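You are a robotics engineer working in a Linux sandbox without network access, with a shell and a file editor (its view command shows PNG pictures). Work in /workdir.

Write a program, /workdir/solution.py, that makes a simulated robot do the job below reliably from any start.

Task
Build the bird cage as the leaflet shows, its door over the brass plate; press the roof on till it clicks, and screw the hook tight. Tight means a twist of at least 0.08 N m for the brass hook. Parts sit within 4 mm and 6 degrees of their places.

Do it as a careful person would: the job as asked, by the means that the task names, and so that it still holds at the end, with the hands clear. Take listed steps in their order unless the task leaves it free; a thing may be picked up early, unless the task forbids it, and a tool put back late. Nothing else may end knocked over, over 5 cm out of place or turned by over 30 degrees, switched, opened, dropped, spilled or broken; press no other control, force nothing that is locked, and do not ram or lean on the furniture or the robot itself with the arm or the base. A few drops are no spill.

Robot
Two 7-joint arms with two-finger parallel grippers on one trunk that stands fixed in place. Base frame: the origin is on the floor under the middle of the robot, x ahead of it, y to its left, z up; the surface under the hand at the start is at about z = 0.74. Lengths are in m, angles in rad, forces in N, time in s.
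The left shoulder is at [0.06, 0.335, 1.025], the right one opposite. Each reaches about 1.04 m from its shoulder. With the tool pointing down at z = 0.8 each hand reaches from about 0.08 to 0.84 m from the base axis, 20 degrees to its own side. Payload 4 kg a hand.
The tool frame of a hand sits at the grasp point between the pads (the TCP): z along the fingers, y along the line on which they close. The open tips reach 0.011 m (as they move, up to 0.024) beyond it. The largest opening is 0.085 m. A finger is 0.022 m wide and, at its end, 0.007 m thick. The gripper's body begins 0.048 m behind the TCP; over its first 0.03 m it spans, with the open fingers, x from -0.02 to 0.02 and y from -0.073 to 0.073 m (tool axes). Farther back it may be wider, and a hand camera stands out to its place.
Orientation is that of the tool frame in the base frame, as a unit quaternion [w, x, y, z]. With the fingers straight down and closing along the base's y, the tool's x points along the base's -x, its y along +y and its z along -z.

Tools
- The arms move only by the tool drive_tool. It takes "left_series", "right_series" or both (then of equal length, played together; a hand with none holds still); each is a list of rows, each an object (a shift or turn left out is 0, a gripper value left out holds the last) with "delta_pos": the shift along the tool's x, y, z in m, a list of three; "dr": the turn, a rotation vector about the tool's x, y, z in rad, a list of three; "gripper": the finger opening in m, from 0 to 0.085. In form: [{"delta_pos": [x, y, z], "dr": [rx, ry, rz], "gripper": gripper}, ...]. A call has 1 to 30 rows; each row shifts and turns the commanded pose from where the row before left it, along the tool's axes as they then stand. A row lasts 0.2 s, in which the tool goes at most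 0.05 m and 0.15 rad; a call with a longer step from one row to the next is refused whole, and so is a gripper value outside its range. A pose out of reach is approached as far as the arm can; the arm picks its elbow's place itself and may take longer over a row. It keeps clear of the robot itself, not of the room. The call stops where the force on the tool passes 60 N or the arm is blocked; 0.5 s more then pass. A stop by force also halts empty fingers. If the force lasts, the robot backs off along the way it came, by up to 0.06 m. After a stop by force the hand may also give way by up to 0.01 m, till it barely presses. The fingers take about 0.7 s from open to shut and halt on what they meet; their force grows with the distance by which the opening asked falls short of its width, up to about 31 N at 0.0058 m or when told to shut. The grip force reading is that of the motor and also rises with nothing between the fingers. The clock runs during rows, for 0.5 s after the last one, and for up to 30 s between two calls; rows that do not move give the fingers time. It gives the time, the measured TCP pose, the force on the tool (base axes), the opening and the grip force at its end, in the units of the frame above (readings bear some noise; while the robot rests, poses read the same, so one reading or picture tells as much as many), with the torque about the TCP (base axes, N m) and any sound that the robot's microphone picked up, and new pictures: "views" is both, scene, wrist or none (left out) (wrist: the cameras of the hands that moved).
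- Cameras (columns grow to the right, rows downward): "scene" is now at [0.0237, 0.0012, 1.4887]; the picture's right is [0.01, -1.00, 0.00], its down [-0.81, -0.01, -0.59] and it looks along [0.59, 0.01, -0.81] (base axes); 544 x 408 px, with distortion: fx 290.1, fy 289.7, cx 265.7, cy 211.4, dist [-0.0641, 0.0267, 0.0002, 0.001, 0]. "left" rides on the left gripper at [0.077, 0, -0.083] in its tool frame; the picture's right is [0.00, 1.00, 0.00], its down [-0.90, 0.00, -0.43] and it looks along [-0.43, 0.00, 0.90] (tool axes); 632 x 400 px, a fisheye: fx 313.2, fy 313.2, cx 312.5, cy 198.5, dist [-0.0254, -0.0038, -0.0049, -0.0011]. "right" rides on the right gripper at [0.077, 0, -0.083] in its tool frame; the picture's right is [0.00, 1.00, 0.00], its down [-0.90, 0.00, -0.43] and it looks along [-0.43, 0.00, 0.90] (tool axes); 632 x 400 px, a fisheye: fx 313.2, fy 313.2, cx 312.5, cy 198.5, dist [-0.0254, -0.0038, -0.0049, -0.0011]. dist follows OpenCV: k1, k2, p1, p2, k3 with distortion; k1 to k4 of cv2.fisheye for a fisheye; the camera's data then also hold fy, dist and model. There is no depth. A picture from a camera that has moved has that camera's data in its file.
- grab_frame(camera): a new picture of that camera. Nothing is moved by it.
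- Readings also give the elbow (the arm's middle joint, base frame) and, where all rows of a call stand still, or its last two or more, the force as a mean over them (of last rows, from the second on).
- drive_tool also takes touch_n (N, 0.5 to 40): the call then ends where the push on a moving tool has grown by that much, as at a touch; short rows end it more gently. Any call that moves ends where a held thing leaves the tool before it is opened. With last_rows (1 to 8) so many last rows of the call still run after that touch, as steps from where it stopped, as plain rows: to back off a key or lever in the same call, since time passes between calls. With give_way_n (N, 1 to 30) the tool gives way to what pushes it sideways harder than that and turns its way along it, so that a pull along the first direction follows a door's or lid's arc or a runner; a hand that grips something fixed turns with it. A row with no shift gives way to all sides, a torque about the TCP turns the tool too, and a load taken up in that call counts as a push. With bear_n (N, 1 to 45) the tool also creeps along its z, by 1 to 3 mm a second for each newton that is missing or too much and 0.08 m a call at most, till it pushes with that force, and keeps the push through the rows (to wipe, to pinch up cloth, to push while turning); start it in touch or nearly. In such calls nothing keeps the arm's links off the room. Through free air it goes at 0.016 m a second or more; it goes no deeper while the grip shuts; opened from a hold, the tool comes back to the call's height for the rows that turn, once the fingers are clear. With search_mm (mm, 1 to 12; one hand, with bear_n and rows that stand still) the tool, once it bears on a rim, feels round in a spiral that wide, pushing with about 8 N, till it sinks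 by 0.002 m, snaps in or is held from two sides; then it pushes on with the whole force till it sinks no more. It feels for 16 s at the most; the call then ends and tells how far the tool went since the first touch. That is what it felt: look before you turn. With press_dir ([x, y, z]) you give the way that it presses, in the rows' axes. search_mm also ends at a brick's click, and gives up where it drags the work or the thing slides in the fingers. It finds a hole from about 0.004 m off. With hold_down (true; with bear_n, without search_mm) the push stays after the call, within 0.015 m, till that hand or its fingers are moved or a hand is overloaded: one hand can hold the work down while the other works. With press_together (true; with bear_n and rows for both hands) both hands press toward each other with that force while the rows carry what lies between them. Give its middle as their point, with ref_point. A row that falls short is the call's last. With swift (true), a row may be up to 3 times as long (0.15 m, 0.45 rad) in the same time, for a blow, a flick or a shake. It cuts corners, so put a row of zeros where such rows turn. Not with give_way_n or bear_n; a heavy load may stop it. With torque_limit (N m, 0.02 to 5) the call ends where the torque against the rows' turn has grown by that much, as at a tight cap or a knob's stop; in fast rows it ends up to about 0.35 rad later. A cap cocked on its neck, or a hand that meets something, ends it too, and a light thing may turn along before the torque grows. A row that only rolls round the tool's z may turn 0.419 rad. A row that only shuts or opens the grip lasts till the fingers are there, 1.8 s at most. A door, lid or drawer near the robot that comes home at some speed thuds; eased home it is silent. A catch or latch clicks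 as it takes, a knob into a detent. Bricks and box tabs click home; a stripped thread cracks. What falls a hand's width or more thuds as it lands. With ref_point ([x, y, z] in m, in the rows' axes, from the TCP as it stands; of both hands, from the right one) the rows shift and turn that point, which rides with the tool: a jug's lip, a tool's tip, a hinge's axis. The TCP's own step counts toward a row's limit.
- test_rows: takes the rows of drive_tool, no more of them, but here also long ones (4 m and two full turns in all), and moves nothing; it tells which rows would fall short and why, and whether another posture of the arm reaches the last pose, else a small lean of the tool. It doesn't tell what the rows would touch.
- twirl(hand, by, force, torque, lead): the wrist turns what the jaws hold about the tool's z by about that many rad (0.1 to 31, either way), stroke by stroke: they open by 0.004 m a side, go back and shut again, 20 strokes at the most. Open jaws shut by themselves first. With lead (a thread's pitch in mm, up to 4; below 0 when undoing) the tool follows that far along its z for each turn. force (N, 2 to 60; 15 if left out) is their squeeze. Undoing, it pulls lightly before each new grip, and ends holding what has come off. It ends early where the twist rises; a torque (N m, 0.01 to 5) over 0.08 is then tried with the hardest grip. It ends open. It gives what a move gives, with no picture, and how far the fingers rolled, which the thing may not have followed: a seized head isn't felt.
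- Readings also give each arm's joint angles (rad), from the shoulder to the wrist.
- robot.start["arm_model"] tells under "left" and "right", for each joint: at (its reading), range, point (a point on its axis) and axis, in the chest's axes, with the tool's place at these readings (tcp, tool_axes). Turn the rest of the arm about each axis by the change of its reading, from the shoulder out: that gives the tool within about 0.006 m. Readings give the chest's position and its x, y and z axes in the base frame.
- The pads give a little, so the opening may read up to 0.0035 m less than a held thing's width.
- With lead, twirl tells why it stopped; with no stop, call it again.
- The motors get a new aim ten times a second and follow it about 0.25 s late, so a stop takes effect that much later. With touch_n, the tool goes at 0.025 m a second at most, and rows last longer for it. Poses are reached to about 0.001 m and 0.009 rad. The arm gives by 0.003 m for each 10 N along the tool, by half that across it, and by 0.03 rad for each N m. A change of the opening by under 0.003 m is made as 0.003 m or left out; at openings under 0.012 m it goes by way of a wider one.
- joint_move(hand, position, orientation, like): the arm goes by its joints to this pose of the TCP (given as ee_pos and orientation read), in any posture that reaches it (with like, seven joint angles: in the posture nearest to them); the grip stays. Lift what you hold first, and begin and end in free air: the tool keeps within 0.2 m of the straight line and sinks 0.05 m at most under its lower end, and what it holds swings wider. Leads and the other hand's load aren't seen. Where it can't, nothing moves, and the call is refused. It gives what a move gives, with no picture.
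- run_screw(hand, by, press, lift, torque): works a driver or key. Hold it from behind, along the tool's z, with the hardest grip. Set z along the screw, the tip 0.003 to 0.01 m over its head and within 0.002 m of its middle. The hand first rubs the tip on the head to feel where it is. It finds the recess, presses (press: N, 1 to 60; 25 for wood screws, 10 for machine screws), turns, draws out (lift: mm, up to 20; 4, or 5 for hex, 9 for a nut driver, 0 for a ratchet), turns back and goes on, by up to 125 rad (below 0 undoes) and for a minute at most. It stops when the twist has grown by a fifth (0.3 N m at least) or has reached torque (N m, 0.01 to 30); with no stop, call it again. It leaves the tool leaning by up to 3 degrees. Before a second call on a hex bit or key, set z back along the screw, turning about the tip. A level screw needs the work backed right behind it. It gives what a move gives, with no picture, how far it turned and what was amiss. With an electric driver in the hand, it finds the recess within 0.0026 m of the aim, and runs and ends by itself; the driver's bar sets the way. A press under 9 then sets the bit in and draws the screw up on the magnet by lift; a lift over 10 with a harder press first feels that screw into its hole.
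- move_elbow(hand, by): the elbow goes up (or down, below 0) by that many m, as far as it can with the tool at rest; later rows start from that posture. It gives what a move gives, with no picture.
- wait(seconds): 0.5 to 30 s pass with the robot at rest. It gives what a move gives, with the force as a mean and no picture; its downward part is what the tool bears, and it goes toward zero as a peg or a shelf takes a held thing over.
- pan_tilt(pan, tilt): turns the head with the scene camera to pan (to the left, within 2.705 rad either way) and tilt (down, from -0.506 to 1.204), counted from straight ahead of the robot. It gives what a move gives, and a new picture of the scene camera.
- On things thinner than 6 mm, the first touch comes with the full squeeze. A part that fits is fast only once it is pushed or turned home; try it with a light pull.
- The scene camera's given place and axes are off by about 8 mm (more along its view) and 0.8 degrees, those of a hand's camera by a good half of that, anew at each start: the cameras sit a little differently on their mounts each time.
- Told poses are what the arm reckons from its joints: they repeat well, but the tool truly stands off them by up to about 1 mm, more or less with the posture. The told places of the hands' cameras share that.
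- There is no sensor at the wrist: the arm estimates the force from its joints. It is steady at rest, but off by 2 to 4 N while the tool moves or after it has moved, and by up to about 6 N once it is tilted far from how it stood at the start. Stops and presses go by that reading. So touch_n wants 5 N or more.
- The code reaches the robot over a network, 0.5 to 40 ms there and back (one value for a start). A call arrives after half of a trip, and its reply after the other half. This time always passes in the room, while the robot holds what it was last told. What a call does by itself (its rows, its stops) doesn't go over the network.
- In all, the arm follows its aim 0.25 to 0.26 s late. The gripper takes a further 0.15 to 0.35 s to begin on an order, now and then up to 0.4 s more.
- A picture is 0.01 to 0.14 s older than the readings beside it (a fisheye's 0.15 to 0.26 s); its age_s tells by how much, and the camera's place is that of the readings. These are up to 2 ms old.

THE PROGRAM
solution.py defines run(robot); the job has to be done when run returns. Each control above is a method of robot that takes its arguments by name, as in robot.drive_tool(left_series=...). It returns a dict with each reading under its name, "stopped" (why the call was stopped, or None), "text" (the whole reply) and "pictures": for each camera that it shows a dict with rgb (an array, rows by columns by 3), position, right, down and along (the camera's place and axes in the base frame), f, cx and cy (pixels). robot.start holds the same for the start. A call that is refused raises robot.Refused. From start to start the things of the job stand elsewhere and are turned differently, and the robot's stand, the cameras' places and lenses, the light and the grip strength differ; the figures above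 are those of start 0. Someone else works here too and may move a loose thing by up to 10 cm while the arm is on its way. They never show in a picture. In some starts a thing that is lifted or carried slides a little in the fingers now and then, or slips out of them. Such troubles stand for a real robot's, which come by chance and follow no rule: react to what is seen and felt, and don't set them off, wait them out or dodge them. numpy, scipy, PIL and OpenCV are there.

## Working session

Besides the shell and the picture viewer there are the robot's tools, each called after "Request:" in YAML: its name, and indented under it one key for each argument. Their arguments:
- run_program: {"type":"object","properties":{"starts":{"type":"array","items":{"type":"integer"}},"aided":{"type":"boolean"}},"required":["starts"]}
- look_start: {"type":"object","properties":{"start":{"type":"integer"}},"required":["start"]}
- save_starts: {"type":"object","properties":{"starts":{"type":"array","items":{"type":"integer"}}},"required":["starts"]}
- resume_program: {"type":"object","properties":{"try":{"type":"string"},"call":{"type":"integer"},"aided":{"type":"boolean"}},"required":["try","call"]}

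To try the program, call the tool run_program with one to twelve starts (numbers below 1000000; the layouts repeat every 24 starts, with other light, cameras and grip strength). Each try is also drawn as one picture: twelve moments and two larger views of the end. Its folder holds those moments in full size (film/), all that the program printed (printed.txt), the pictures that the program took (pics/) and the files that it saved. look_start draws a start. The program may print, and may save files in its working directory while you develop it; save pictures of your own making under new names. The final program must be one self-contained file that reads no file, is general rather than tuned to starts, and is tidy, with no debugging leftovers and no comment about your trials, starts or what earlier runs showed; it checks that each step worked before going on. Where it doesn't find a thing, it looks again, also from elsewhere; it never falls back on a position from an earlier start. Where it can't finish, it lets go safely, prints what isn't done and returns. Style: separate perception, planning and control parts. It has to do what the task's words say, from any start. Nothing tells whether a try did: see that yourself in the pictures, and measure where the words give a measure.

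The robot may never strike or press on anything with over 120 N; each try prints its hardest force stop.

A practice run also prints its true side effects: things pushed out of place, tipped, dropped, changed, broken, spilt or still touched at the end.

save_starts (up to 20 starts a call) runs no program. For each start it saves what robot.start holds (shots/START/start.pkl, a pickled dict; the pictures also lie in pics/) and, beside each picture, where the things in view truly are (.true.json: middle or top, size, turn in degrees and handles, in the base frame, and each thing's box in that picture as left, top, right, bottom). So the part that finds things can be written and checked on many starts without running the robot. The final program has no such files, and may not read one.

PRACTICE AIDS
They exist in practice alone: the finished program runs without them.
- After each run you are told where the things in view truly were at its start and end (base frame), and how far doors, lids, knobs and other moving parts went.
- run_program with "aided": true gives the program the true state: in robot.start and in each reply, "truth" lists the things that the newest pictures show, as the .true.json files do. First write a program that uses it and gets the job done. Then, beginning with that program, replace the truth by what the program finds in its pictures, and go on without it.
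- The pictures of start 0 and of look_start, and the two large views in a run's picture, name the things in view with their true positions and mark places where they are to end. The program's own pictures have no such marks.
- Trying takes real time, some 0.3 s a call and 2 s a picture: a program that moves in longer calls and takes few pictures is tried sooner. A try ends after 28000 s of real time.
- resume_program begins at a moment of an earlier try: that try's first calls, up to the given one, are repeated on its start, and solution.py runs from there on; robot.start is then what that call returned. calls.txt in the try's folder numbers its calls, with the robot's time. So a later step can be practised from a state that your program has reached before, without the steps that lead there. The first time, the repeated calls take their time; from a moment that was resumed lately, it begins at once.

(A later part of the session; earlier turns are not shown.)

```bash
cd /workdir && cat src/80_job.py
```

```text
# ======================================================================================
# Control: the job
# ======================================================================================

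IN_GROOVES = spread(0.7, 0.4, 0.3, 0.15, 0.1, 0.15)


def leaflet(scene):
    """The steps in the leaflet's order."""
    frame = scene.frame

    def grille_step(part, facing):
        view = View(-12, 28, 0.26, -50) if facing % 180 else View(-75, 35, 0.26, 50)
        return Step(part, GRILLE_GRIPS, lambda: grille_seat(frame.pose, facing), POST_TOP - SILL, {}, FLAT_SLIP, view)

    def cup_step(part, ring):
        return Step(part, CUP_GRIPS, lambda: scene.back.pose @ shift(ring[0] * MM, ring[1] * MM, 0.072),
                    0.011, {scene.back: IN_GROOVES}, ROUND_SLIP, View(-45, 50, 0.24), 0.006)

    return [
        Step(scene.pan, PAN_GRIPS, lambda: frame.pose @ shift(z=RECESS), SILL - RECESS, {},
             spread(3, 1, 3, 2, 2, 0.5), View(-45, 55, 0.32)),
        grille_step(scene.sides[0], 90), grille_step(scene.sides[1], -90), grille_step(scene.back, 180),
        *map(cup_step, scene.cups, RINGS),
        Step(scene.perch, PERCH_GRIPS, lambda: frame.pose @ turn("z", 90) @ shift(z=SILL + 0.076), 0.014,
             {side: IN_GROOVES for side in scene.sides}, spread(3, 0.8, 2, 0.2, 2.5, 0.5), View(-15, 40, 0.26)),
        grille_step(scene.front, 0),
        Step(scene.door, DOOR_GRIPS, lambda: scene.front.pose @ shift(0, -0.006, 0.016) @ turn("x", 1), 0.055,
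             {scene.front: IN_GROOVES}, ROUND_SLIP, View(-60, 35, 0.2), -0.012),
        Step(scene.roof, ROOF_GRIPS, lambda: frame.pose @ shift(z=POST_TOP), PIN_TOP - POST_TOP, {},
             spread(3, 1, 3, 1.5, 2.5, 2), View(-45, 35, 0.3)),
        Step(scene.hook, HOOK_GRIPS, lambda: scene.roof.pose @ shift(z=HUB_TOP + THREAD), STUD_TOP - HUB_TOP - THREAD,
             {scene.roof: spread(0.7, 0.7, 0.5, 0.2, 0.2, 0.3)}, spread(3, 0.8, 2, 1.5, 2.5, 4), View(-40, 15, 0.19)),
    ]


class Job:
    """Works through the leaflet, looking round and trying again when a step goes wrong."""
    TRIES = 6

    def __init__(self, robot):
        self.crew = Crew(robot)
        self.scene = self.crew.scene
        self.steps = leaflet(self.scene)    # those still to do
        self.rack_home = None

    def run(self):
        crew, scene = self.crew, self.scene
        crew.clear_hands()
        self.persist(crew.survey)
        while self.steps:
            step = self.steps[0]
            self.persist(lambda: self.install(step), step.part)
            self.steps.pop(0)
            print(f"The {step.part.name} is in place.")
            if step.part is scene.back:
                self.persist(self.return_rack, scene.rack)
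        crew.park()

    def persist(self, action, subject=None):
        for attempt in range(self.TRIES):
            try:
                if attempt and subject:
                    self.crew.find_again(subject)
                return action()
            except Trouble as trouble:
                print(f"Trouble: {trouble}.")
                if isinstance(trouble, Setback) or any(arm.load for arm in self.crew.arms.values()):
                    raise
        raise Setback("too many tries")

    def install(self, step):
        scene, part = self.scene, step.part
        kind = {CUP: PegHandling, ROOF: RoofHandling, HOOK: HookHandling}.get(part.shape, Handling)
        if not kind.FASTENS and any(in_place(part.pose, step.seat() @ turn("z", yaw)) for yaw in step.grips.turns):
            scene.put_in(part, scene.frame)
            return
        if part is not scene.front and part in scene.holders[scene.rack]:
            self.fetch_rack(step)
        if part is scene.hook and tilt_of(part.pose) > 45:
            PegHandling(self.crew, step._replace(grips=LYING_HOOK_GRIPS)).run()
            scene.take_out(part)      # it now stands on its stud, to be taken anew from above
        kind(self.crew, step).run()

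    def fetch_rack(self, step):
        """Moves the rack if this grille is out of easy reach; if it can, so that the next ones are in reach too."""
        scene, side = self.scene, self.crew.arm_for(self.scene.rack).side
        plan = Route(step.part, step.seat(), step.grips, scene.things).direct(side)
        if plan is None or plan.cost > 18:
            seats = [(later.part, later.seat()) for later in self.steps
                     if later.part in scene.holders[scene.rack] and later.part is not scene.front]
            others = scene.scenery(scene.company(scene.rack) + [scene.table])
            for count in range(len(seats), 0, -1):
                if self.drag_rack(reach_price(side, scene.rack, dict(seats[:count]), others)):
                    break

    def return_rack(self):
        if self.rack_home is None:
            return
        for _ in range(3):
            distance, degrees = gap(self.scene.rack.pose, self.rack_home)
            if (distance < 0.02 and degrees < 12) or not self.drag_rack(home_price(self.rack_home)):
                break
        distance, degrees = gap(self.scene.rack.pose, self.rack_home)
        if distance > 0.045 or degrees > 27:
            print("Not done: the grille rack is not back where it stood.")

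    def drag_rack(self, price):
        """Draws the rack by its front grille to the place that price likes best. Returns whether there is one."""
        crew, scene = self.crew, self.scene
        rack, front, arm = scene.rack, scene.front, crew.arm_for(scene.rack)
        riders = scene.company(rack)
        stops = plan_drag(arm.side, rack, front, scene.scenery(riders + [scene.table]), price)
        if stops is None:
            return False
        grip, joints = plan_handle_grip(arm.side, stops, inverse(rack.pose) @ levelled(front.pose))
        crew.grasp(arm, front, GRILLE_GRIPS, grip, joints)
        if self.rack_home is None:
            self.rack_home = rack.pose
        group = Group(riders, rack.pose)
        hold = inverse(rack.pose) @ arm.aim
        arm.follow([pose @ hold for pose in path_through([rack.pose] + stops[1:], 0.008, 2.5)])
        group.pose = at_height(levelled(arm.pose @ inverse(hold)), TABLE_Z)
        group.commit()
        crew.let_go(arm, GRILLE_GRIPS.release)
        crew.rise(arm)
        crew.locate(arm, rack, ROUGH)
        return True

    def give_up(self):
        """Sets down what is still held, takes the hands away and tells what is left."""
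        print("Not done: " + (", ".join(step.part.name for step in self.steps) or "parking the hands") + ".")
        for arm in self.crew.arms.values():
            with contextlib.suppress(Trouble):
                if arm.load:
                    arm.sink(TABLE_Z, 0.005, 6)
                    self.crew.let_go(arm, min(arm.opening + 0.01, Arm.WIDE))
            with contextlib.suppress(Trouble):
                self.crew.park(arm)
        if self.scene.front in self.scene.holders[self.scene.rack] and not any(arm.load for arm in self.crew.arms.values()):
            with contextlib.suppress(Trouble):
                self.return_rack()
                self.crew.park()


def run(robot):
    job = Job(robot)
    try:
        job.run()
    except Trouble:
        job.give_up()
    else:
        print("The cage is built, the roof has clicked and the hook is tight.")
```

```bash
cd /workdir && cat src/10_models.py src/40_reach.py
```

```text
# ======================================================================================
# Models
# ======================================================================================

# Colour of each material against the table's grey: log brightness, log(R/B), log(G/R),
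# then the spread of each.
MATERIALS = {
    "table": (0.0, 0.02, 0.0, 0.6, 0.14, 0.08),
    "wood": (-0.25, 0.73, -0.38, 0.7, 0.26, 0.12),
    "bamboo": (0.2, 0.62, -0.22, 0.6, 0.20, 0.08),
    "pine": (0.0, 0.44, -0.19, 0.6, 0.16, 0.08),
    "brass": (0.25, 1.05, -0.26, 0.6, 0.32, 0.10),
    "green": (-0.25, -0.19, 0.36, 0.7, 0.16, 0.16),
    "china": (0.8, 0.05, -0.03, 0.22, 0.16, 0.09),
    "blue": (0.0, -0.4, 0.08, 0.7, 0.4, 0.15),
    "rubber": (-0.6, 0.05, -0.02, 0.6, 0.2, 0.12),
    "steel": (0.25, 0.0, 0.0, 0.6, 0.2, 0.12),
    "hollow": (-0.4, 0.1, -0.03, 0.9, 0.5, 0.25),
    "unknown": (0.0, 0.0, 0.0, 3.0, 3.0, 3.0),
    "hand": (0.0, 0.0, 0.0, 3.0, 3.0, 3.0),
}
MATERIAL = {name: index for index, name in enumerate(MATERIALS)}
COLOURS = np.array(list(MATERIALS.values()), np.float32)

Solid = namedtuple("Solid", "pose half round material traced bore", defaults=[0.0])


def box(material, x, y, z, traced=True):
    spans = np.array([x, y, z], float) * MM
    return Solid(shift(*spans.mean(1)), abs(spans[:, 1] - spans[:, 0]) / 2, False, material, traced)


def rod(material, start, end, diameter, traced=True):
    start, end = np.array(start, float) * MM, np.array(end, float) * MM
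    pose = shift(*(start + end) / 2)
    pose[:3, :3] = Rotation.align_vectors([end - start], [UP])[0].as_matrix()
    half = np.array([diameter * MM, diameter * MM, np.linalg.norm(end - start)]) / 2
    return Solid(pose, half, True, material, traced)


def disc(material, diameter, z, at=(0, 0), traced=True):
    return rod(material, (*at, z[0]), (*at, z[1]), diameter, traced)


def tube(material, diameter, bore, z, at=(0, 0), traced=True):
    return disc(material, diameter, z, at, traced)._replace(bore=bore * MM / 2)


def wire(material, points, diameter):
    return [rod(material, a, b, diameter) for a, b in zip(points, points[1:])]


def copies(solids, yaws):
    return [s._replace(pose=turn("z", yaw) @ s.pose) for yaw in yaws for s in solids]


def both(span):
    return [span, (-span[1], -span[0])]


class Shape:
    """A rigid thing made of boxes and cylinders, with points along its edges."""

    def __init__(self, solids, spacing=4.0):
        self.solids, self.spacing = solids, spacing
        self.axes = np.array([s.pose[:3, :3] for s in solids])
        self.centres = np.array([s.pose[:3, 3] for s in solids])
        self.halves = np.array([s.half for s in solids])
        self.round = np.array([s.round for s in solids])
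        self.bores = np.array([s.bore for s in solids])
        self.materials = np.array([MATERIAL[s.material] for s in solids])
        self.low, self.high = self.bounds(np.eye(4))
        self.middle = (self.low + self.high) / 2

    def bounds(self, pose):
        x, y, z = np.moveaxis(abs(pose[:3, :3] @ self.axes) * self.halves[:, None], -1, 0)
        centres, extent = apply(pose, self.centres), np.where(self.round[:, None], np.hypot(x, y), x + y) + z
        return (centres - extent).min(0), (centres + extent).max(0)

    @cached_property
    def creases(self):
        return [edge for solid in self.solids if solid.traced for edge in self._creases(solid)]

    @cached_property
    def cloud(self):
        """Points all over the shape, for judging clearances."""
        points = [edge[0] for solid in self.solids for edge in self._creases(solid)]
        points += [s.pose[:3, 3] + np.outer(self._along(s.half[2]), s.pose[:3, 2]) for s in self.solids if s.round]
        points = np.vstack(points)
        return points[np.unique(np.floor(points / (6 * MM)), axis=0, return_index=True)[1]]

    def filling(self, count):
        """Points spread evenly over the bulk of the shape, thin bars left out."""
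        chance = np.random.default_rng(0)
        sizes = np.sort(self.halves, axis=1)
        areas = sizes[:, 2] * sizes[:, 1] * (sizes[:, 1] > 1.6 * MM)
        some = chance.choice(len(areas), count, p=areas / areas.sum())
        local = chance.uniform(-1, 1, (count, 3))
        local[:, :2] /= np.maximum(np.linalg.norm(local[:, :2], axis=1) * self.round[some], 1)[:, None]
        return self.centres[some] + np.einsum("mij,mj->mi", self.axes[some], local * self.halves[some])

    def _along(self, half):
        count = int(2 * half / (self.spacing * MM))
        return ((np.arange(count) + 0.5) * 2 / max(count, 1) - 1) * max(half - MM, 0)

    def _creases(self, solid):
        axes = solid.pose[:3, :3]
        if solid.round:
            for radius, end in itertools.product((solid.half[0], solid.bore), (-1, 1)):
                if radius > 4 * MM:
                    count = int(2 * math.pi * radius / (self.spacing * MM)) + 4
                    angle = np.arange(count) * 2 * math.pi / count
                    out = np.c_[np.cos(angle), np.sin(angle), np.zeros(count)]
                    yield apply(solid.pose, out * radius + end * solid.half[2] * UP), np.cross(UP, out) @ axes.T
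            return
        for i in range(3):
            steps = self._along(solid.half[i])
            for signs in itertools.product((-1, 1), repeat=2):
                points = np.tile((signs[:i] + (0,) + signs[i:]) * solid.half, (len(steps), 1))
                points[:, i] = steps
                yield apply(solid.pose, points), np.tile(axes[:, i], (len(steps), 1))

    def distance(self, points, limit=0.03):
        """The distance to the nearest of the points, up to a limit; below 0 inside."""
        points = points[((points > self.low - limit) & (points < self.high + limit)).all(1)]
        local = abs((points - self.centres[:, None]) @ self.axes)
        local[self.round, :, 0] = np.hypot(local[self.round, :, 0], local[self.round, :, 1])
        local[self.round, :, 1] = -1
        excess = local - self.halves[:, None]
        distances = np.linalg.norm(np.maximum(excess, 0), axis=2) + np.minimum(excess.max(2), 0)
        return distances.min(initial=limit)

    def room_among(self, pose, things):
        """The distance from the shape at this pose to the nearest thing; below 0 if it reaches into one."""
        return min(thing.shape.distance(apply(inverse(thing.pose) @ pose, self.cloud)) for thing in things)

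    def edges(self, eye):
        """Edge points and their directions, with the outlines of cylinders seen from eye."""
        edges = list(self.creases)
        for solid in self.solids:
            if solid.round and solid.traced:
                axis, centre, radius = solid.pose[:3, 2], solid.pose[:3, 3], solid.half[0]
                across = np.cross(axis, centre - eye)
                sine = radius / max(np.linalg.norm(across), radius)
                side = unit(across) * radius * math.sqrt(1 - sine ** 2)
                line = centre + np.cross(axis, unit(across)) * radius * sine + np.outer(self._along(solid.half[2]), axis)
                edges += [(line + sign * side, np.tile(axis, (len(line), 1))) for sign in (-1, 1)]
        return np.vstack([e[0] for e in edges]), np.vstack([e[1] for e in edges])

    def cast(self, eye, rays):
        """Depth, solid index and face normal of each ray's first hit."""
        start = np.einsum("mji,mj->mi", self.axes, eye - self.centres)[:, None]
        way = rays @ self.axes + 1e-12
        half = self.halves[:, None]
        near = (-np.sign(way) * half - start) / way
        far = (np.sign(way) * half - start) / way
        curved = self.round
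        a = (way[curved, :, :2] ** 2).sum(2)
        b = (way[curved, :, :2] * start[curved, :, :2]).sum(2)
        c = (start[curved, :, :2] ** 2).sum(2)
        outer, inner = (np.sqrt(np.maximum(b * b - a * (c - radii[curved, None] ** 2), 0))
                        for radii in (self.halves[:, 0], self.bores))
        in_bore = abs(a * np.maximum(near[curved, :, 2], (-b - outer) / a) + b) < inner
        near[curved, :, :2] = (np.where(in_bore, inner - b, -b - outer) / a)[..., None]
        far[curved, :, :2] = ((outer - b) / a)[..., None]
        entry = near.max(2)
        entry[(entry >= far.min(2)) | (entry <= 0)] = np.inf
        first, each = entry.argmin(0), np.arange(len(rays))
        return entry[first, each], first, self.axes[first, :, near[first, each].argmax(1)]


GROOVE = 95.2 * MM      # from the cage's middle to the plane of a grille
SILL = 29 * MM          # the grilles stand this high in the frame
RECESS = 17 * MM        # and the floor pan this high
POST_TOP = 178.3 * MM
PIN_TOP = 188 * MM
PIN = 97.6              # mm from the middle to a pin or eyelet, along each axis
QUARTERS = (0, 90, 180, 270)

FRAME = Shape(
    [box("wood", (-107.2, 107.2), (-107.2, 107.2), (0, 10)),
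     box("wood", (-80, 80), (-80, 80), (10, 18), traced=False),
     box("brass", (-106.8, -100.3), (-30, 30), (15, 28.5))]
    + copies([box("wood", (71.9, 106.2), (-106.2, 71.9), (10, 28)),
              box("wood", (91.4, 104.1), (91.4, 104.1), (28, 178.4)),
              box("wood", (86.4, 91.4), (98.9, 104.1), (28, 178.4)),
              box("wood", (98.9, 104.1), (86.4, 91.4), (28, 178.4)),
              box("wood", (86.4, 91.5), (86.4, 91.5), (28, 178.4)),
              disc("brass", 6.3, (178.4, 188), (PIN, PIN))], QUARTERS), spacing=6)

PLATE = np.linspace((-103.5, -27, 28.5), (-103.5, 27, 28.5), 13) * MM      # along the top of the brass plate

PAN = Shape([box("green", (-67, 67), (-67, 67), (0, 3), traced=False)]
            + copies([box("green", (67.6, 70.3), (-63.3, 63.3), (2, 20.3), traced=False),
                      rod("green", (68.9, -63.3, 1.7), (68.9, 63.3, 1.7), 3)]
                     + wire("green", [(69, -63.3, 20.3), (69, 63.3, 20.3), (63.3, 69, 20.3)], 3), QUARTERS), spacing=5)

GRILLE_TOP = 148 * MM
BARS = np.arange(-6, 7) * 12.5


def grille(extras, opening=0):
    """x runs along a grille, y through it and z up from its foot."""
    rails = [box("bamboo", (-90, 90), (-3, 3), (136, 148)),
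             box("bamboo", (-80.3, 80.3), (-3, 3), (78, 84.6)),
             box("bamboo", (-80.3, 80.3), (-3, 3), (0, 11.7))]
    stiles = [box("bamboo", x, (-3, 3), (0, 136)) for x in both((80.3, 90))]
    bars = [rod("bamboo", (x, 0, 84 if abs(x) < opening else 11), (x, 0, 136), 3, traced=False) for x in BARS]
    return Shape(rails + stiles + bars + extras, spacing=5)


RINGS = [(43, 25.2), (-43, 25.2)]       # middles of the cup rings on the back grille

SIDE_GRILLE = grille([box("wood", (-10.5, 10.5), (3, 16.5), (66, 69.5))]
                     + [box("wood", x, (3, 16.5), (69.5, 81.8)) for x in both((6.7, 10.5))])
BACK_GRILLE = grille([tube("brass", 37.2, 30.8, (80.2, 84.3), at) for at in RINGS]
                     + [box("brass", (x - 5, x + 5), (3, 8), (80.2, 84.3)) for x, _ in RINGS])
FRONT_GRILLE = grille([box("wood", (-34, 34), (-12.9, -3), (12, 14.6))]
                      + [box("wood", x, (-12.9, 2.6), (14.6, 70.5)) for x in both((30.3, 34))]
                      + [box("wood", x, (-12.9, -10), (14.6, 70.5)) for x in both((25.1, 30.3))], opening=28)

SHELF = 18 * MM         # top of each holder's base plate
SLOTS = np.array([-83.5, -35, 20, 75]) * MM
RACK = Shape([box("pine", (-100, 100), (-100, 100), (0, 18))]
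             + [box("pine", x, (slot / MM + y[0], slot / MM + y[1]), (18, 50), traced=False)
                for slot in SLOTS for x in both((75, 92)) for y in both((3.5, 7.5))], spacing=6)

PERCH = Shape([rod("wood", (-90, 0, 0), (90, 0, 0), 12)])
PERCH_HOLDER = Shape([box("pine", (-80, 80), (-22, 22), (0, 18))]
                     + [box("pine", x, y, (18, 34), traced=False) for x in both((55, 66)) for y in both((6.5, 10))])

CUP = Shape([tube("china", 30, 23.6, (1, 15.8)), tube("china", 37, 30.6, (13, 31)),
             disc("china", 23.7, (1, 2), traced=False), disc("hollow", 23.6, (2, 3.3)),
             tube("hollow", 30.6, 23.7, (15.8, 16))], spacing=3)

DOOR = Shape([box("wood", (-28.9, 28.9), (-2.3, 2.3), (62, 71.8)), box("wood", (-22.3, 22.3), (-2.3, 2.3), (0, 11.5)),
              box("brass", (-6.3, 6.3), (-19.4, -2.3), (60.5, 70.9))]
             + [box("wood", x, (-2.3, 2.3), (0, 62)) for x in both((22.3, 28.9))]
             + [rod("bamboo", (x, 0, 11.5), (x, 0, 62), 3, traced=False) for x in (-11, 0, 11)], spacing=3)
DOOR_HOLDER = Shape([box("pine", (-64.8, 64.8), (-29.8, 29.8), (0, 17.5))]
                    + [box("pine", (-53.2, 3.2), y, (17.5, 42)) for y in both((4, 7))])

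COLLAR = Shape([disc("brass", 25.8, (0, 12))], spacing=2)
HOOK = Shape(COLLAR.solids
             + wire("brass", [(0, 0, 12), (0, 0, 26)]
                    + [(16.1 * math.cos(a * DEG), 0, 44.5 + 16.1 * math.sin(a * DEG)) for a in range(-60, 211, 30)], 4.5),
             spacing=3)

HUB_TOP, STUD_TOP = 52 * MM, 63 * MM    # over the roof's underside
THREAD, THREAD_PITCH = 5.5 * MM, 1 * MM
ROOF = Shape([disc("wood", 39.5, (31.5, 36.5)), disc("wood", 27.6, (36.5, 52)), disc("brass", 4.6, (52, 63))]
             + copies([box("wood", (89.2, 103.7), (-90, 90), (0, 10)),
                       disc("brass", 20.5, (0, 10.2), (PIN, PIN)),
                       disc("hollow", 8.3, (9, 10.25), (PIN, PIN))]
                      + [rod("bamboo", (17, y / 5, 31), (92, y, 11), 3, traced=False) for y in np.arange(-6, 7) * 14.5],
                      QUARTERS))

# The bare part of the table; the leaflet lies beyond it.
TABLE = Shape([box("table", (410, 850), (-600, 550), (700, 740), traced=False)])


def fingertip(opening):
    """How far the fingertips reach beyond the TCP at this opening."""
    return 0.0108 + math.sqrt(0.0575 ** 2 - (opening / 2 - 0.0057) ** 2) - 0.044


@lru_cache(maxsize=None)
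def hand_shape(opening):
    """The gripper, its camera and the wrist, in the tool frame."""
    inner, tip = opening / 2 / MM, fingertip(opening) / MM
    hull = [box("hand", (-20, 20), (-42, 42), (-90, -48)), disc("hand", 78, (-310, -88)),
            box("hand", (-58, -36), (-15, 15), (-118, -78)), box("hand", (36, 100), (-15, 15), (-120, -78)),
            box("hand", (35, 78), (-47, 47), (-167, -133))]
    pads = []
    for side in (-1, 1):
        knuckle = (0, side * (54 + inner / 4), -59 - 0.6 * inner)
        pads += [box("rubber", (-11, 11), (side * inner, side * (inner + 1.5)), (tip - 37.5, tip))]
        hull += [box("steel", (-11, 11), (side * (inner + 1.5), side * (inner + 7)), (tip - 37.5, tip))]
        hull += [box("hand", (-10, 10), (side * (inner + 7), side * (inner + 13.5)), (tip - 37, tip - 4)),
                 box("hand", (-14, 14), (side * (inner + 1), side * (inner + 29)), (tip - 51, tip - 37)),
                 rod("hand", (0, side * (inner + 24), tip - 43), knuckle, 16),
                 rod("hand", (0, side * 31, -80), np.add(knuckle, (0, side * 8, 0)), 20)]
        hull += [rod("hand", (x, side * (inner + 8), tip - 41), (x, side * 14, -72), 14) for x in (-13, 13)]
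    return Shape(pads + [solid._replace(traced=False) for solid in hull], spacing=2)


# ======================================================================================
# Planning: what the arms can reach
# ======================================================================================

SIGN = {"left": 1, "right": -1}
UPPER_ARM, FOREARM, WRIST = 0.4208, 0.3144, 0.3095
WRIST_LIMITS = np.array([3.054, 2.042, 3.054])
SWIVELS = np.arange(-40, 51, 10) * DEG      # of the elbow about the shoulder-wrist line, from straight up
ROOM = {"left": 0.47, "right": 0.53}        # a wrist farther out comes near to the railing or the wall
TOO_HARD = 30.0
TRAVEL_Z = 1.03

Posture = namedtuple("Posture", "strain joints elbow")


def shoulder(side):
    return np.array([0.06, 0.335 * SIGN[side], 1.025])


def wrist_of(poses):
    return poses[..., :3, 3] - WRIST * poses[..., :3, 2]


def posture(side, poses):
    """The easiest way to hold the arm through a path: its strain, first joints and elbows."""
    poses = np.reshape(poses, (-1, 4, 4))
    line = wrist_of(poses) - shoulder(side)
    span = np.linalg.norm(line, axis=1, keepdims=True)
    if span.max() > UPPER_ARM + FOREARM - 0.003 or span.min() < 0.255:
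        return Posture(np.inf, None, None)
    line = line / span
    above = unit(UP - line * line[:, 2:])
    outward = np.cross(above, line) * SIGN[side]
    along = (UPPER_ARM ** 2 - FOREARM ** 2 + span ** 2) / (2 * span)
    swivel = SWIVELS[:, None, None]
    upper = along * line + np.sqrt(UPPER_ARM ** 2 - along ** 2) * (np.cos(swivel) * above + np.sin(swivel) * outward)
    fore = unit(span * line - upper)
    hinge = unit(np.cross(upper, fore))
    hand = np.stack([np.cross(hinge, fore), hinge, fore], -2) @ (poses[:, :3, :3] * (-1, -1, 1))
    wrists = np.array([np.stack([np.arctan2(flip * hand[..., 1, 2], flip * hand[..., 0, 2]),
                                 flip * np.arccos(np.clip(hand[..., 2, 2], -1, 1)),
                                 np.arctan2(flip * hand[..., 2, 1], -flip * hand[..., 2, 0])], -1)
                       for flip in (1, -1)])
    elbows = shoulder(side) + upper
    margin = (WRIST_LIMITS - abs(np.unwrap(wrists, axis=2))).min((2, 3))
    strain = ((SWIVELS / 0.7) ** 2 + (wrists[..., 0] ** 2).max(2) / 4
              + (np.maximum(0.45 - margin, 0) / 0.12) ** 2 + np.where(margin < 0.08, np.inf, 0)
              + (np.maximum(0.3 - abs(wrists[..., 1]).min(2), 0) / 0.12) ** 2
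              + (np.maximum(abs(elbows[..., 1]).max(1) - 0.48, 0) / 0.03) ** 2
              + (max((wrist_of(poses)[:, 1] * SIGN[side]).max() - ROOM[side], 0) / 0.008) ** 2
              + (max(span.max() - 0.70, 0) / 0.012) ** 2 + (max(0.30 - span.min(), 0) / 0.02) ** 2)
    flip, best = np.unravel_index(strain.argmin(), strain.shape)
    joints = np.r_[shoulder_joints(unit(upper[best, 0]), fore[best, 0], line[0]), wrists[flip, best, 0]]
    joints[::2] *= SIGN[side] * np.array([-1, 1, 1, 1])
    return Posture(strain[flip, best], joints, elbows[best])


def shoulder_joints(upper, fore, heading):
    lean = 1 if upper[:2] @ heading[:2] >= 0 else -1
    first, second = math.atan2(lean * upper[1], lean * upper[0]), lean * math.acos(upper[2])
    x, y, z = fore @ (turn("z", first / DEG) @ turn("y", second / DEG))[:3, :3]
    return first, second, math.atan2(y, x), math.acos(z)


def line_path(start, end, step=0.04, angle=7.0, long_way=False):
    """Poses along a straight way, without its start. The long way turns the other way round."""
    six = untwist(inverse(start) @ end)
    degrees = np.linalg.norm(six[3:]) / DEG
    if long_way:
        six[3:] *= 1 - 360 / degrees
        degrees = 360 - degrees
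    count = max(1, math.ceil(np.linalg.norm(six[:3]) / step), math.ceil(degrees / angle))
    shares = np.arange(1, count + 1)[:, None] / count
    steps = np.tile(np.eye(4), (count, 1, 1))
    steps[:, :3, 3], steps[:, :3, :3] = shares * six[:3], Rotation.from_rotvec(shares * six[3:]).as_matrix()
    return list(start @ steps)


def path_through(poses, step=0.04, angle=7.0):
    return [pose for a, b in zip(poses, poses[1:]) for pose in line_path(a, b, step, angle)]


def drawn_in(side, pose):
    """The pose, moved level toward the shoulder till it is within easy reach."""
    line = wrist_of(pose) - shoulder(side)
    allowed = math.sqrt(max(0.712 ** 2 - line[2] ** 2, 0))
    return shift(*line[:2] * (min(allowed / np.linalg.norm(line[:2]), 1) - 1)) @ pose


def lofted(side, pose):
    """The pose, lifted clear of all that stands on the table."""
    return drawn_in(side, raised(pose, max(TRAVEL_Z - pose[2, 3], 0)))


def viewpoint(target, azimuth, elevation, distance, roll=0):
    """The tool pose whose camera looks at target along a heading, tipped down by elevation."""
    camera = (shift(*target) @ turn("z", azimuth) @ turn("y", 90 + elevation)
              @ turn("z", roll - 90) @ shift(z=-distance))
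    return camera @ inverse(MOUNT)
```

```bash
cd /workdir && cat src/50_plans.py
```

```text
# ======================================================================================
# Planning: grips, transfers, views and the way of the rack
# ======================================================================================

CARRY_Z = TABLE_Z + PIN_TOP + 16 * MM   # a carried part's underside passes this high
UNSEAT = 0.05                           # a part is free of its holder this far up
BACK_OFF = 0.04                         # the last stretch to a grip runs along the fingers
STAND_BY = 0.15                         # a hand that takes a part over first stands this far from it


class Grips(namedtuple("Grips", "width opening poses turns")):
    """The ways to hold a part.

    width: of the part between the pads; opening: of the fingers on their way to it;
    poses: tool poses in the part's frame, each with its cost; turns: yaws at which the part looks the same.
    """

    @property
    def release(self):
        return min(self.width + 0.008, self.opening)

    @property
    def bite(self):
        """The space that the pads close on."""
        half, tip = self.opening / 2 / MM, fingertip(self.width) / MM
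        return Shape([box("hand", (-11, 11), (-half, half), (tip - 37.5, tip))])


Transfer = namedtuple("Transfer", "cost grip start_turn goal_turn long_way joints relay", defaults=[None])
# The other hand's share in a transfer: its grip and first joints, and the part's pose as it changes hands.
Relay = namedtuple("Relay", "grip joints meeting")
# How the left camera looks at a place; the right one's is mirrored. With a sweep, it waits and
# first looks that many degrees further round, and swings over for a second look.
View = namedtuple("View", "azimuth elevation distance sweep", defaults=[0])


def pinch(x, y, z, width, yaw=0, lean=0, camera=1):
    """A tool pose from above with the middle of its fingertips at (x, y, z).

    It closes across the direction yaw; lean tips the wrist toward that direction,
    and camera tells whether the camera rides on that side (1) or on the other (-1).
    """
    return (shift(x * MM, y * MM, z * MM) @ turn("z", yaw) @ turn("y", lean) @ turn("z", 90 - 90 * camera)
            @ turn("x", 180) @ shift(z=-fingertip(width)))


def dip(lean):
    """How far a leaning fingertip's corner lies under its middle, in mm."""
    return 11 * abs(math.sin(lean * DEG))


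def rail_grip(x, lean, camera):
    """A tool pose that holds a grille's top rail flat between the pads."""
    return pinch(x, 0, 142, 0.006, 0, lean, camera) @ shift(z=0.017)


PAN_GRIPS = Grips(0.003, 0.03, [(pinch(x, -68.5, 11, 0.003, 0, 0, camera), (x / 40) ** 2)
                                for x in (-20, 0, 20) for camera in (1, -1)], QUARTERS)
GRILLE_GRIPS = Grips(0.006, 0.03, [(rail_grip(x, lean, camera), (x / 25) ** 2 + (lean / 30) ** 2)
                                   for x in (-30, -15, 0, 15, 30) for lean in range(-50, 51, 5)
                                   for camera in (1, -1) if camera * lean < 25], (0,))
CUP_GRIPS = Grips(0.037, 0.06, [(pinch(-5 * math.sin(lean * DEG), 0, 13.5 + dip(lean), 0.037, 0, lean, -1),
                                 (lean / 40) ** 2) for lean in (35, 45, 55)], range(0, 360, 10))
PERCH_GRIPS = Grips(0.012, 0.035, [(pinch(x, 0, dip(lean) - depth, 0.012, 0, lean, camera),
                                    (x / 25) ** 2 + (lean / 20) ** 2 + 10 - depth)
                                   for x in (-30, -15, 0, 15, 30) for lean, depth in ((-15, 10), (0, 10), (15, 10), (0, 3.5))
                                   for camera in (1, -1)], (0, 180))
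DOOR_GRIPS = Grips(0.014, 0.032, [(pinch(0, -4 - 11 * math.cos(lean * DEG), 55, 0.014, -90, lean, camera),
                                   ((lean - 25) / 15) ** 2 + 6 * (camera < 0))
                                  for lean in range(10, 51, 5) for camera in (1, -1)], (0,))
ROOF_GRIPS = Grips(0.0275, 0.06, [(pinch(0, 0, 38, 0.0275, yaw, lean, camera) @ shift(z=-dip(lean) * MM),
                                  (lean / 10) ** 2)
                                 for yaw in (0, 45) for lean in (0, 10, 20) for camera in (1, -1)], QUARTERS)
HOOK_GRIPS = Grips(0.026, 0.04, [(pinch(0, 0, 3, 0.026), 0)], (0, 180))


def all_round(z, width, opening, depths, tips, turns=(0,)):
    """Grips that close along a part's x at the height z, coming from directions tipped so far from its top.

    The fingertips pass the part's middle by one of the depths.
    """
    return Grips(width, opening, [(shift(z=z * MM) @ turn("x", tip) @ pinch(0, 0, -depth, width, 90, 0, camera),
                                   max(depths) - depth) for tip in tips for depth in depths for camera in (1, -1)], turns)


def bar_grips(heights):
    """Grips on two bars of a grille, from either face. The fingertips' ends just fit between the bars."""
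    return Grips(0.053, 0.0555, [(shift(x * MM, 0, z * MM) @ turn("x", face + tip) @ pinch(0, 0, dip(tip) - depth, 0.053, 90, 0, camera),
                                  (x / 25) ** 2 + (tip / 10) ** 2 + 3.5 - depth)
                                 for x in (-25, 0, 25) for z in heights for face in (-90, 90) for tip in range(-30, 31, 15)
                                 for depth in (2, 3.5) for camera in (1, -1)], (0,))


LYING_HOOK_GRIPS = all_round(6, 0.026, 0.04, (3, 6), (-75, -60, -45, 45, 60, 75), (0, 180))
# How the other hand takes a part that lies badly, to hand it over.
RELAY_GRIPS = {SIDE_GRILLE: bar_grips((45, 104)), BACK_GRILLE: bar_grips((45, 104)), FRONT_GRILLE: bar_grips((104,)),
               CUP: all_round(20, 0.037, 0.052, (6,), range(90, 181, 15), range(0, 360, 15)),
               DOOR: all_round(36, 0.058, 0.072, (1.3, 4, 7), [*range(-135, -44, 15), *range(45, 136, 15)])}


class Clutter:
    """The things that a hand has to keep clear of."""

    def __init__(self, things):
        self.points = np.vstack([apply(thing.pose, thing.shape.cloud) for thing in things])

    def clearance(self, shape, poses, limit=0.03):
        return min(shape.distance(apply(inverse(pose), self.points), limit) for pose in poses)

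    def crowding(self, poses, opening):
        """A cost that grows as a hand at these poses comes near to anything."""
        room = self.clearance(hand_shape(opening), poses, 0.012)
        return ((0.012 - room) / 0.003) ** 2 if room > 1.5 * MM else np.inf


def at_height(pose, z):
    return raised(pose, z - pose[2, 3])


def carry_height(shape, goal):
    return max(CARRY_Z - shape.low[2], goal[2, 3] + 0.022)


def way_out(side, shape, part_pose, grip, height):
    """Tool poses from a grip up to the carrying height: straight up first, then drawn in if need be."""
    low, rise = part_pose @ grip, max(height + shape.low[2] - shape.bounds(part_pose)[0][2], 0.01)
    return [low, raised(low, min(UNSEAT, rise)), drawn_in(side, raised(low, rise))]


def way_in(goal, grip, height):
    return [at_height(goal, height) @ grip, goal @ grip]


def lay_by(side, over):
    """Where a hand that has taken a part over waits with it, beside its pose over the goal."""
    return shift(y=0.14 * SIGN[side]) @ over


def stop_cost(side, clutter, way, opening):
    """How hard a way to or from a grip is on the arm, and how near to things it takes the hand."""
    low = min(way, key=lambda pose: pose[2, 3])
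    strain = posture(side, way + [low @ shift(z=-BACK_OFF)]).strain
    if strain > TOO_HARD:
        return np.inf
    return strain + clutter.crowding([raised(low, z) for z in (0.008, 0.04, 0.08, 0.12)], opening)


class Route:
    """Plans how a part gets to its goal among the other things."""

    def __init__(self, part, goal, grips, things):
        self.shape, self.origin, self.goal, self.grips = part.shape, trued(part.pose), goal, grips
        self.things = [thing for thing in things if thing is not part]
        self.clutter, self.height = Clutter(self.things), carry_height(part.shape, goal)

    def way_out(self, side, grip):
        return way_out(side, self.shape, self.origin, grip, self.height)

    def start_cost(self, side, grips, grip):
        low, free, high = way = self.way_out(side, grip)
        if hand_shape(grips.width).bounds(low)[0][2] < TABLE_Z + MM:
            return np.inf
        cost = stop_cost(side, self.clutter, way, grips.opening)
        if cost < TOO_HARD:
            hand, approach = hand_shape(grips.opening), [low, low @ shift(z=-BACK_OFF)]
            if min(self.clutter.clearance(hand, approach), hand.room_among(low, self.things)) < 0.5 * MM:
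                return np.inf
            if self.clutter.clearance(grips.bite, [low]) < -MM:
                return np.inf
            rise = [pose @ inverse(grip) for pose in line_path(free, high, 0.03)]
            if np.linalg.norm((high - low)[:2, 3]) > MM and self.clutter.clearance(self.shape, rise) < 6 * MM:
                return np.inf
        return cost

    def end_cost(self, side, grip, goal_turn):
        return stop_cost(side, self.clutter, way_in(self.goal @ goal_turn, grip, self.height), self.grips.release)

    def ends(self, side):
        """Yields each grip with the turns of the goal at which it can be used, and their costs."""
        for grip, cost in self.grips.poses:
            ends = [(cost + self.end_cost(side, grip, turn("z", yaw)), turn("z", yaw)) for yaw in self.grips.turns]
            if min(end[0] for end in ends) < TOO_HARD:
                yield grip, [end for end in ends if end[0] < TOO_HARD]

    def direct(self, side):
        """The easiest way for one hand to take the part to its goal, or None."""
        options, plans = [], []
        for grip, ends in self.ends(side):
            for first in (turn("z", yaw) for yaw in self.grips.turns):
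                a = self.start_cost(side, self.grips, first @ grip)
                options += [Transfer(a + b, grip, first, last, False, None) for b, last in ends if a + b < TOO_HARD]
        for option in sorted(options, key=lambda option: option.cost)[:60]:
            low, free, high = self.way_out(side, option.start_turn @ option.grip)
            over, end = way_in(self.goal @ option.goal_turn, option.grip, self.height)
            for long_way in (False, True)[:1 + (gap(high, over)[1] > 60)]:
                way = [lofted(side, low), low, free, high] + line_path(high, over, 0.08, 15, long_way) + [end]
                strain, joints, _ = posture(side, way)
                if strain < TOO_HARD:
                    plans.append(option._replace(cost=option.cost + strain + len(way) / 20, long_way=long_way, joints=joints))
        return min(plans, key=lambda plan: plan.cost, default=None)

    def relayed(self, giver, taker):
        """The easiest way for one hand to pick the part up and pass it to the other one in the air, or None."""
        if self.shape not in RELAY_GRIPS:
            return None
        holds, plans = RELAY_GRIPS[self.shape], []
        picks = [(cost + self.start_cost(giver, holds, turn("z", yaw) @ grip), turn("z", yaw) @ grip)
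                 for grip, cost in holds.poses for yaw in holds.turns
                 if hand_shape(holds.opening).distance(apply(inverse(grip), self.shape.cloud)) > -MM]
        takes = sorted((Transfer(cost, grip, turn("z", yaw), last, False, None) for grip, ends in self.ends(taker)
                        for cost, last in sorted(ends, key=lambda end: end[0])[:2] for yaw in self.grips.turns),
                       key=lambda take: take.cost)
        for pick_cost, pick in sorted(picks, key=lambda pick: pick[0])[:6]:
            if pick_cost > TOO_HARD:
                break
            giving = [Thing("hand", hand_shape(holds.opening), pick @ shift(z=-back)) for back in (0, 0.03)]
            fitting = (take for take in takes if self._clear_of(giving, take.start_turn @ take.grip))
            meetings = self._meetings(giver, pick)
            for take, (cost, relay) in itertools.product(itertools.islice(fitting, 8), meetings):
                meet = relay.meeting @ take.start_turn @ take.grip
                over, end = way_in(self.goal @ take.goal_turn, take.grip, self.height)
                way = [meet @ shift(z=-STAND_BY), meet] + line_path(meet, lay_by(taker, over), 0.08, 15) + [over, end]
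                strain, joints, _ = posture(taker, way)
                if strain < TOO_HARD:
                    plans.append(take._replace(cost=take.cost + pick_cost + cost + strain + len(way) / 20,
                                               joints=joints, relay=relay))
        return min(plans, key=lambda plan: plan.cost, default=None)

    def _clear_of(self, hands, grip):
        hand = hand_shape(self.grips.opening)
        return all(hand.room_among(grip @ shift(z=-back), hands) > 1.5 * MM for back in (0, 0.02, 0.05))

    def _meetings(self, side, grip):
        """The easiest ways in which a hand can hold the part out to the other one, with their costs."""
        low, free, high = self.way_out(side, grip)
        meetings = []
        for heading, pitch, roll in itertools.product((-120, -90, -60, -30), (0, 25, 50, 75), range(0, 360, 30)):
            tool = shift(0.45, 0, 1.12) @ turn("z", SIGN[side] * heading) @ turn("y", 90 + pitch) @ turn("z", roll)
            way = [lofted(side, low), low, free, high] + line_path(high, tool, 0.08, 15) + [tool @ shift(z=-0.08)]
            strain, joints, _ = posture(side, way)
            meetings.append((strain + len(way) / 20 + ((heading + 90) / 40) ** 2, Relay(grip, joints, tool @ inverse(grip))))
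        return [meeting for meeting in meetings if meeting[0] < 15]


def grille_seat(frame, facing):
    """Where a grille stands whose y axis points into the cage, facing that many degrees from its back."""
    return frame @ turn("z", facing - 90) @ shift(0, -GROOVE, SILL)


def drag_stops(start, heading, distance, yaw):
    """The rack's poses as it is turned on the spot, drawn straight and turned again.

    Its handle is the front grille, which would slide in its slot if pushed sideways.
    """
    turned = upright(*start[:3, 3], heading)
    drawn = turned @ shift(y=-distance)
    return [start, turned, drawn, upright(*drawn[:3, 3], yaw)]


def plan_handle_grip(side, stops, handle):
    """The best grip on the handle for taking the rack through its stops, and the joints to begin with."""
    places = [pose @ handle for a, b in zip(stops, stops[1:]) for pose in [a] + line_path(a, b, 0.03, 10)]
    options = []
    for lean, camera in itertools.product((-20, 0, 20), (1, -1)):
        grip = rail_grip(0, lean, camera)
        way = [place @ grip for place in places]
        strain, joints, _ = posture(side, [lofted(side, way[0])] + way + [lofted(side, way[-1])])
        options.append((strain + (lean / 20) ** 2, grip, joints))
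    cost, grip, joints = min(options, key=lambda option: option[0])
    return (grip, joints) if cost < TOO_HARD else None


def plan_drag(side, rack, front, things, price):
    """The rack's stops on a free way to the place that price likes best, or None.

    things are those that do not ride on the rack; price gives a cost for each of many rack poses.
    """
    yaws = yaw_of(rack.pose) + np.arange(-60, 61, 5)
    distances = np.arange(-18, 19) * 0.01
    drawn = np.array([[drag_stops(rack.pose, yaw, distance, yaw)[2] for distance in distances] for yaw in yaws])
    ends = np.tile(np.array([turn("z", yaw) for yaw in yaws]), (len(yaws), len(distances), 1, 1, 1))
    ends[..., 3] = drawn[:, :, None, :, 3]
    points = np.unique(np.round(Clutter(things).points[:, :2] / 0.008), axis=0) * 0.008
    points = points[np.linalg.norm(points - rack.pose[:2, 3], axis=1) < 0.35]
    room = np.array([abs((points - row[..., None, :2, 3]) @ row[..., :2, :2] - (0, 0.005)).max(-1).min(-1, initial=1)
                     for row in ends])
    mid_yaw, mid_distance = len(yaws) // 2, len(distances) // 2
    free = room >= min(0.117, room[mid_yaw, mid_distance, mid_yaw] - MM)
    free &= (abs(ends[..., 1, 3]) < 0.42) & (ends[..., 0, 3] > 0.56) & (ends[..., 0, 3] < 0.83)
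    i, j, k = np.indices(free.shape)
    costs = price(ends) + (abs(i - mid_yaw) + abs(j - mid_distance) + abs(k - i)) / 2

    def between(a, b):
        return slice(min(a, b), max(a, b) + 1)

    tried = 0
    for i, j, k in sorted(np.argwhere(free & (costs < 2 * TOO_HARD)).tolist(), key=lambda index: costs[tuple(index)]):
        if (free[mid_yaw, mid_distance, between(mid_yaw, i)].all() and free[i, between(mid_distance, j), i].all()
                and free[i, j, between(i, k)].all()):
            stops = drag_stops(rack.pose, yaws[i], distances[j], yaws[k])
            if plan_handle_grip(side, stops, inverse(rack.pose) @ levelled(front.pose)):
                return stops
            tried += 1
            if tried == 200:
                break
    return None


def reach_price(side, rack, seats, things):
    """Prices rack poses by how hard they make it to take grilles to their seats."""
    clutter = Clutter(things)

    def price(ends):
        total = 0
        for part, seat in seats.items():
            height = carry_height(part.shape, seat)
            lift = UNSEAT if part.shape is BACK_GRILLE else height - part.pose[2, 3]
            easiest = np.full(ends.shape[:-2], np.inf)
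            for grip, cost in GRILLE_GRIPS.poses:
                cost += stop_cost(side, clutter, way_in(seat, grip, height), GRILLE_GRIPS.opening)
                if cost < TOO_HARD:
                    wrists = ends @ np.r_[wrist_of(inverse(rack.pose) @ raised(part.pose, lift) @ grip), 1]
                    span = np.linalg.norm(wrists[..., :3] - shoulder(side), axis=-1)
                    easiest = np.minimum(easiest, cost + (np.maximum(span - 0.69, 0) / 0.008) ** 2)
            total = total + np.where(easiest < 18, easiest, np.inf)
        return total
    return price


def home_price(home):
    """Prices rack poses by how far they are from home."""
    def price(ends):
        distance = np.linalg.norm(ends[..., :2, 3] - home[:2, 3], axis=-1)
        degrees = np.arccos(np.clip(ends[..., :2, 0] @ home[:2, 0], -1, 1)) / DEG
        return (distance / 0.006) ** 2 + (degrees / 4) ** 2
    return price


def body(side, pose, elbow):
    """Balls that cover an arm: their middles and radii."""
    joints = [shoulder(side), elbow, wrist_of(pose), apply(pose, (0, 0, -0.06))]
    middles = np.vstack([np.linspace(a, b, 8) for a, b in zip(joints, joints[1:])]
                        + [apply(pose, [(0.075, 0, -0.12), (0, 0.035, -0.01), (0, -0.035, -0.01)])])
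    return middles, np.r_[np.full(24, 0.058), 0.05, 0.035, 0.035]


def room_between(a, b):
    return (np.linalg.norm(a[0][:, None] - b[0], axis=2) - a[1][:, None] - b[1]).min()


def plan_views(side, target, wish, things, bodies):
    """Where a hand's camera sees target as nearly as it can from the wished view.

    bodies are those of the other arm, from where it stands now to where it will hover: the hand
    gets there clear of the first, waits clear of them all and sweeps clear of the last.
    Yields the way there, the arc of the sweep and the joints to begin with, the best first.
    """
    clutter, options = Clutter(things), []
    for across, up, back, roll, share in itertools.product(range(-45, 46, 15), (-15, 0, 15), (0, 0.04, 0.08),
                                                           range(0, 360, 45), (1, 0.6, 0) if wish.sweep else (1,)):
        sweep = wish.sweep * share
        azimuths = SIGN[side] * (wish.azimuth + across + np.linspace(sweep, 0, math.ceil(abs(sweep) / 15) + 1))
        arc = [viewpoint(target, azimuth, wish.elevation + up, wish.distance + back, roll) for azimuth in azimuths]
        standoff = shift(*unit((arc[0] @ MOUNT)[:3, 3] - target) * 0.06) @ arc[0]
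        way = [lofted(side, standoff), standoff]
        strain, joints, elbows = posture(side, way + arc)
        cost = strain + (across / 12) ** 2 + (up / 15) ** 2 + back / 0.03 + (roll % 180 > 0) + 12 * (1 - share) ** 2
        if cost < TOO_HARD:
            options.append((cost, way, arc, joints, elbows))
    for _, way, arc, joints, elbows in sorted(options, key=lambda option: option[0]):
        own = [body(side, pose, elbow) for pose, elbow in zip(way + arc, elbows)]
        coming, looking = own[:len(way)], own[len(way):]
        pairs = itertools.chain(*map(itertools.product, (coming, looking[:1], looking), (bodies[:1], bodies, bodies[-1:])))
        rooms = [room_between(*pair) for pair in pairs]
        if min(rooms) > 0.025 and min(middles[:, 2].min() for middles, _ in own) > 0.8:
            if clutter.clearance(hand_shape(0.085), way + arc) > 0.025:
                yield way, arc, joints
```

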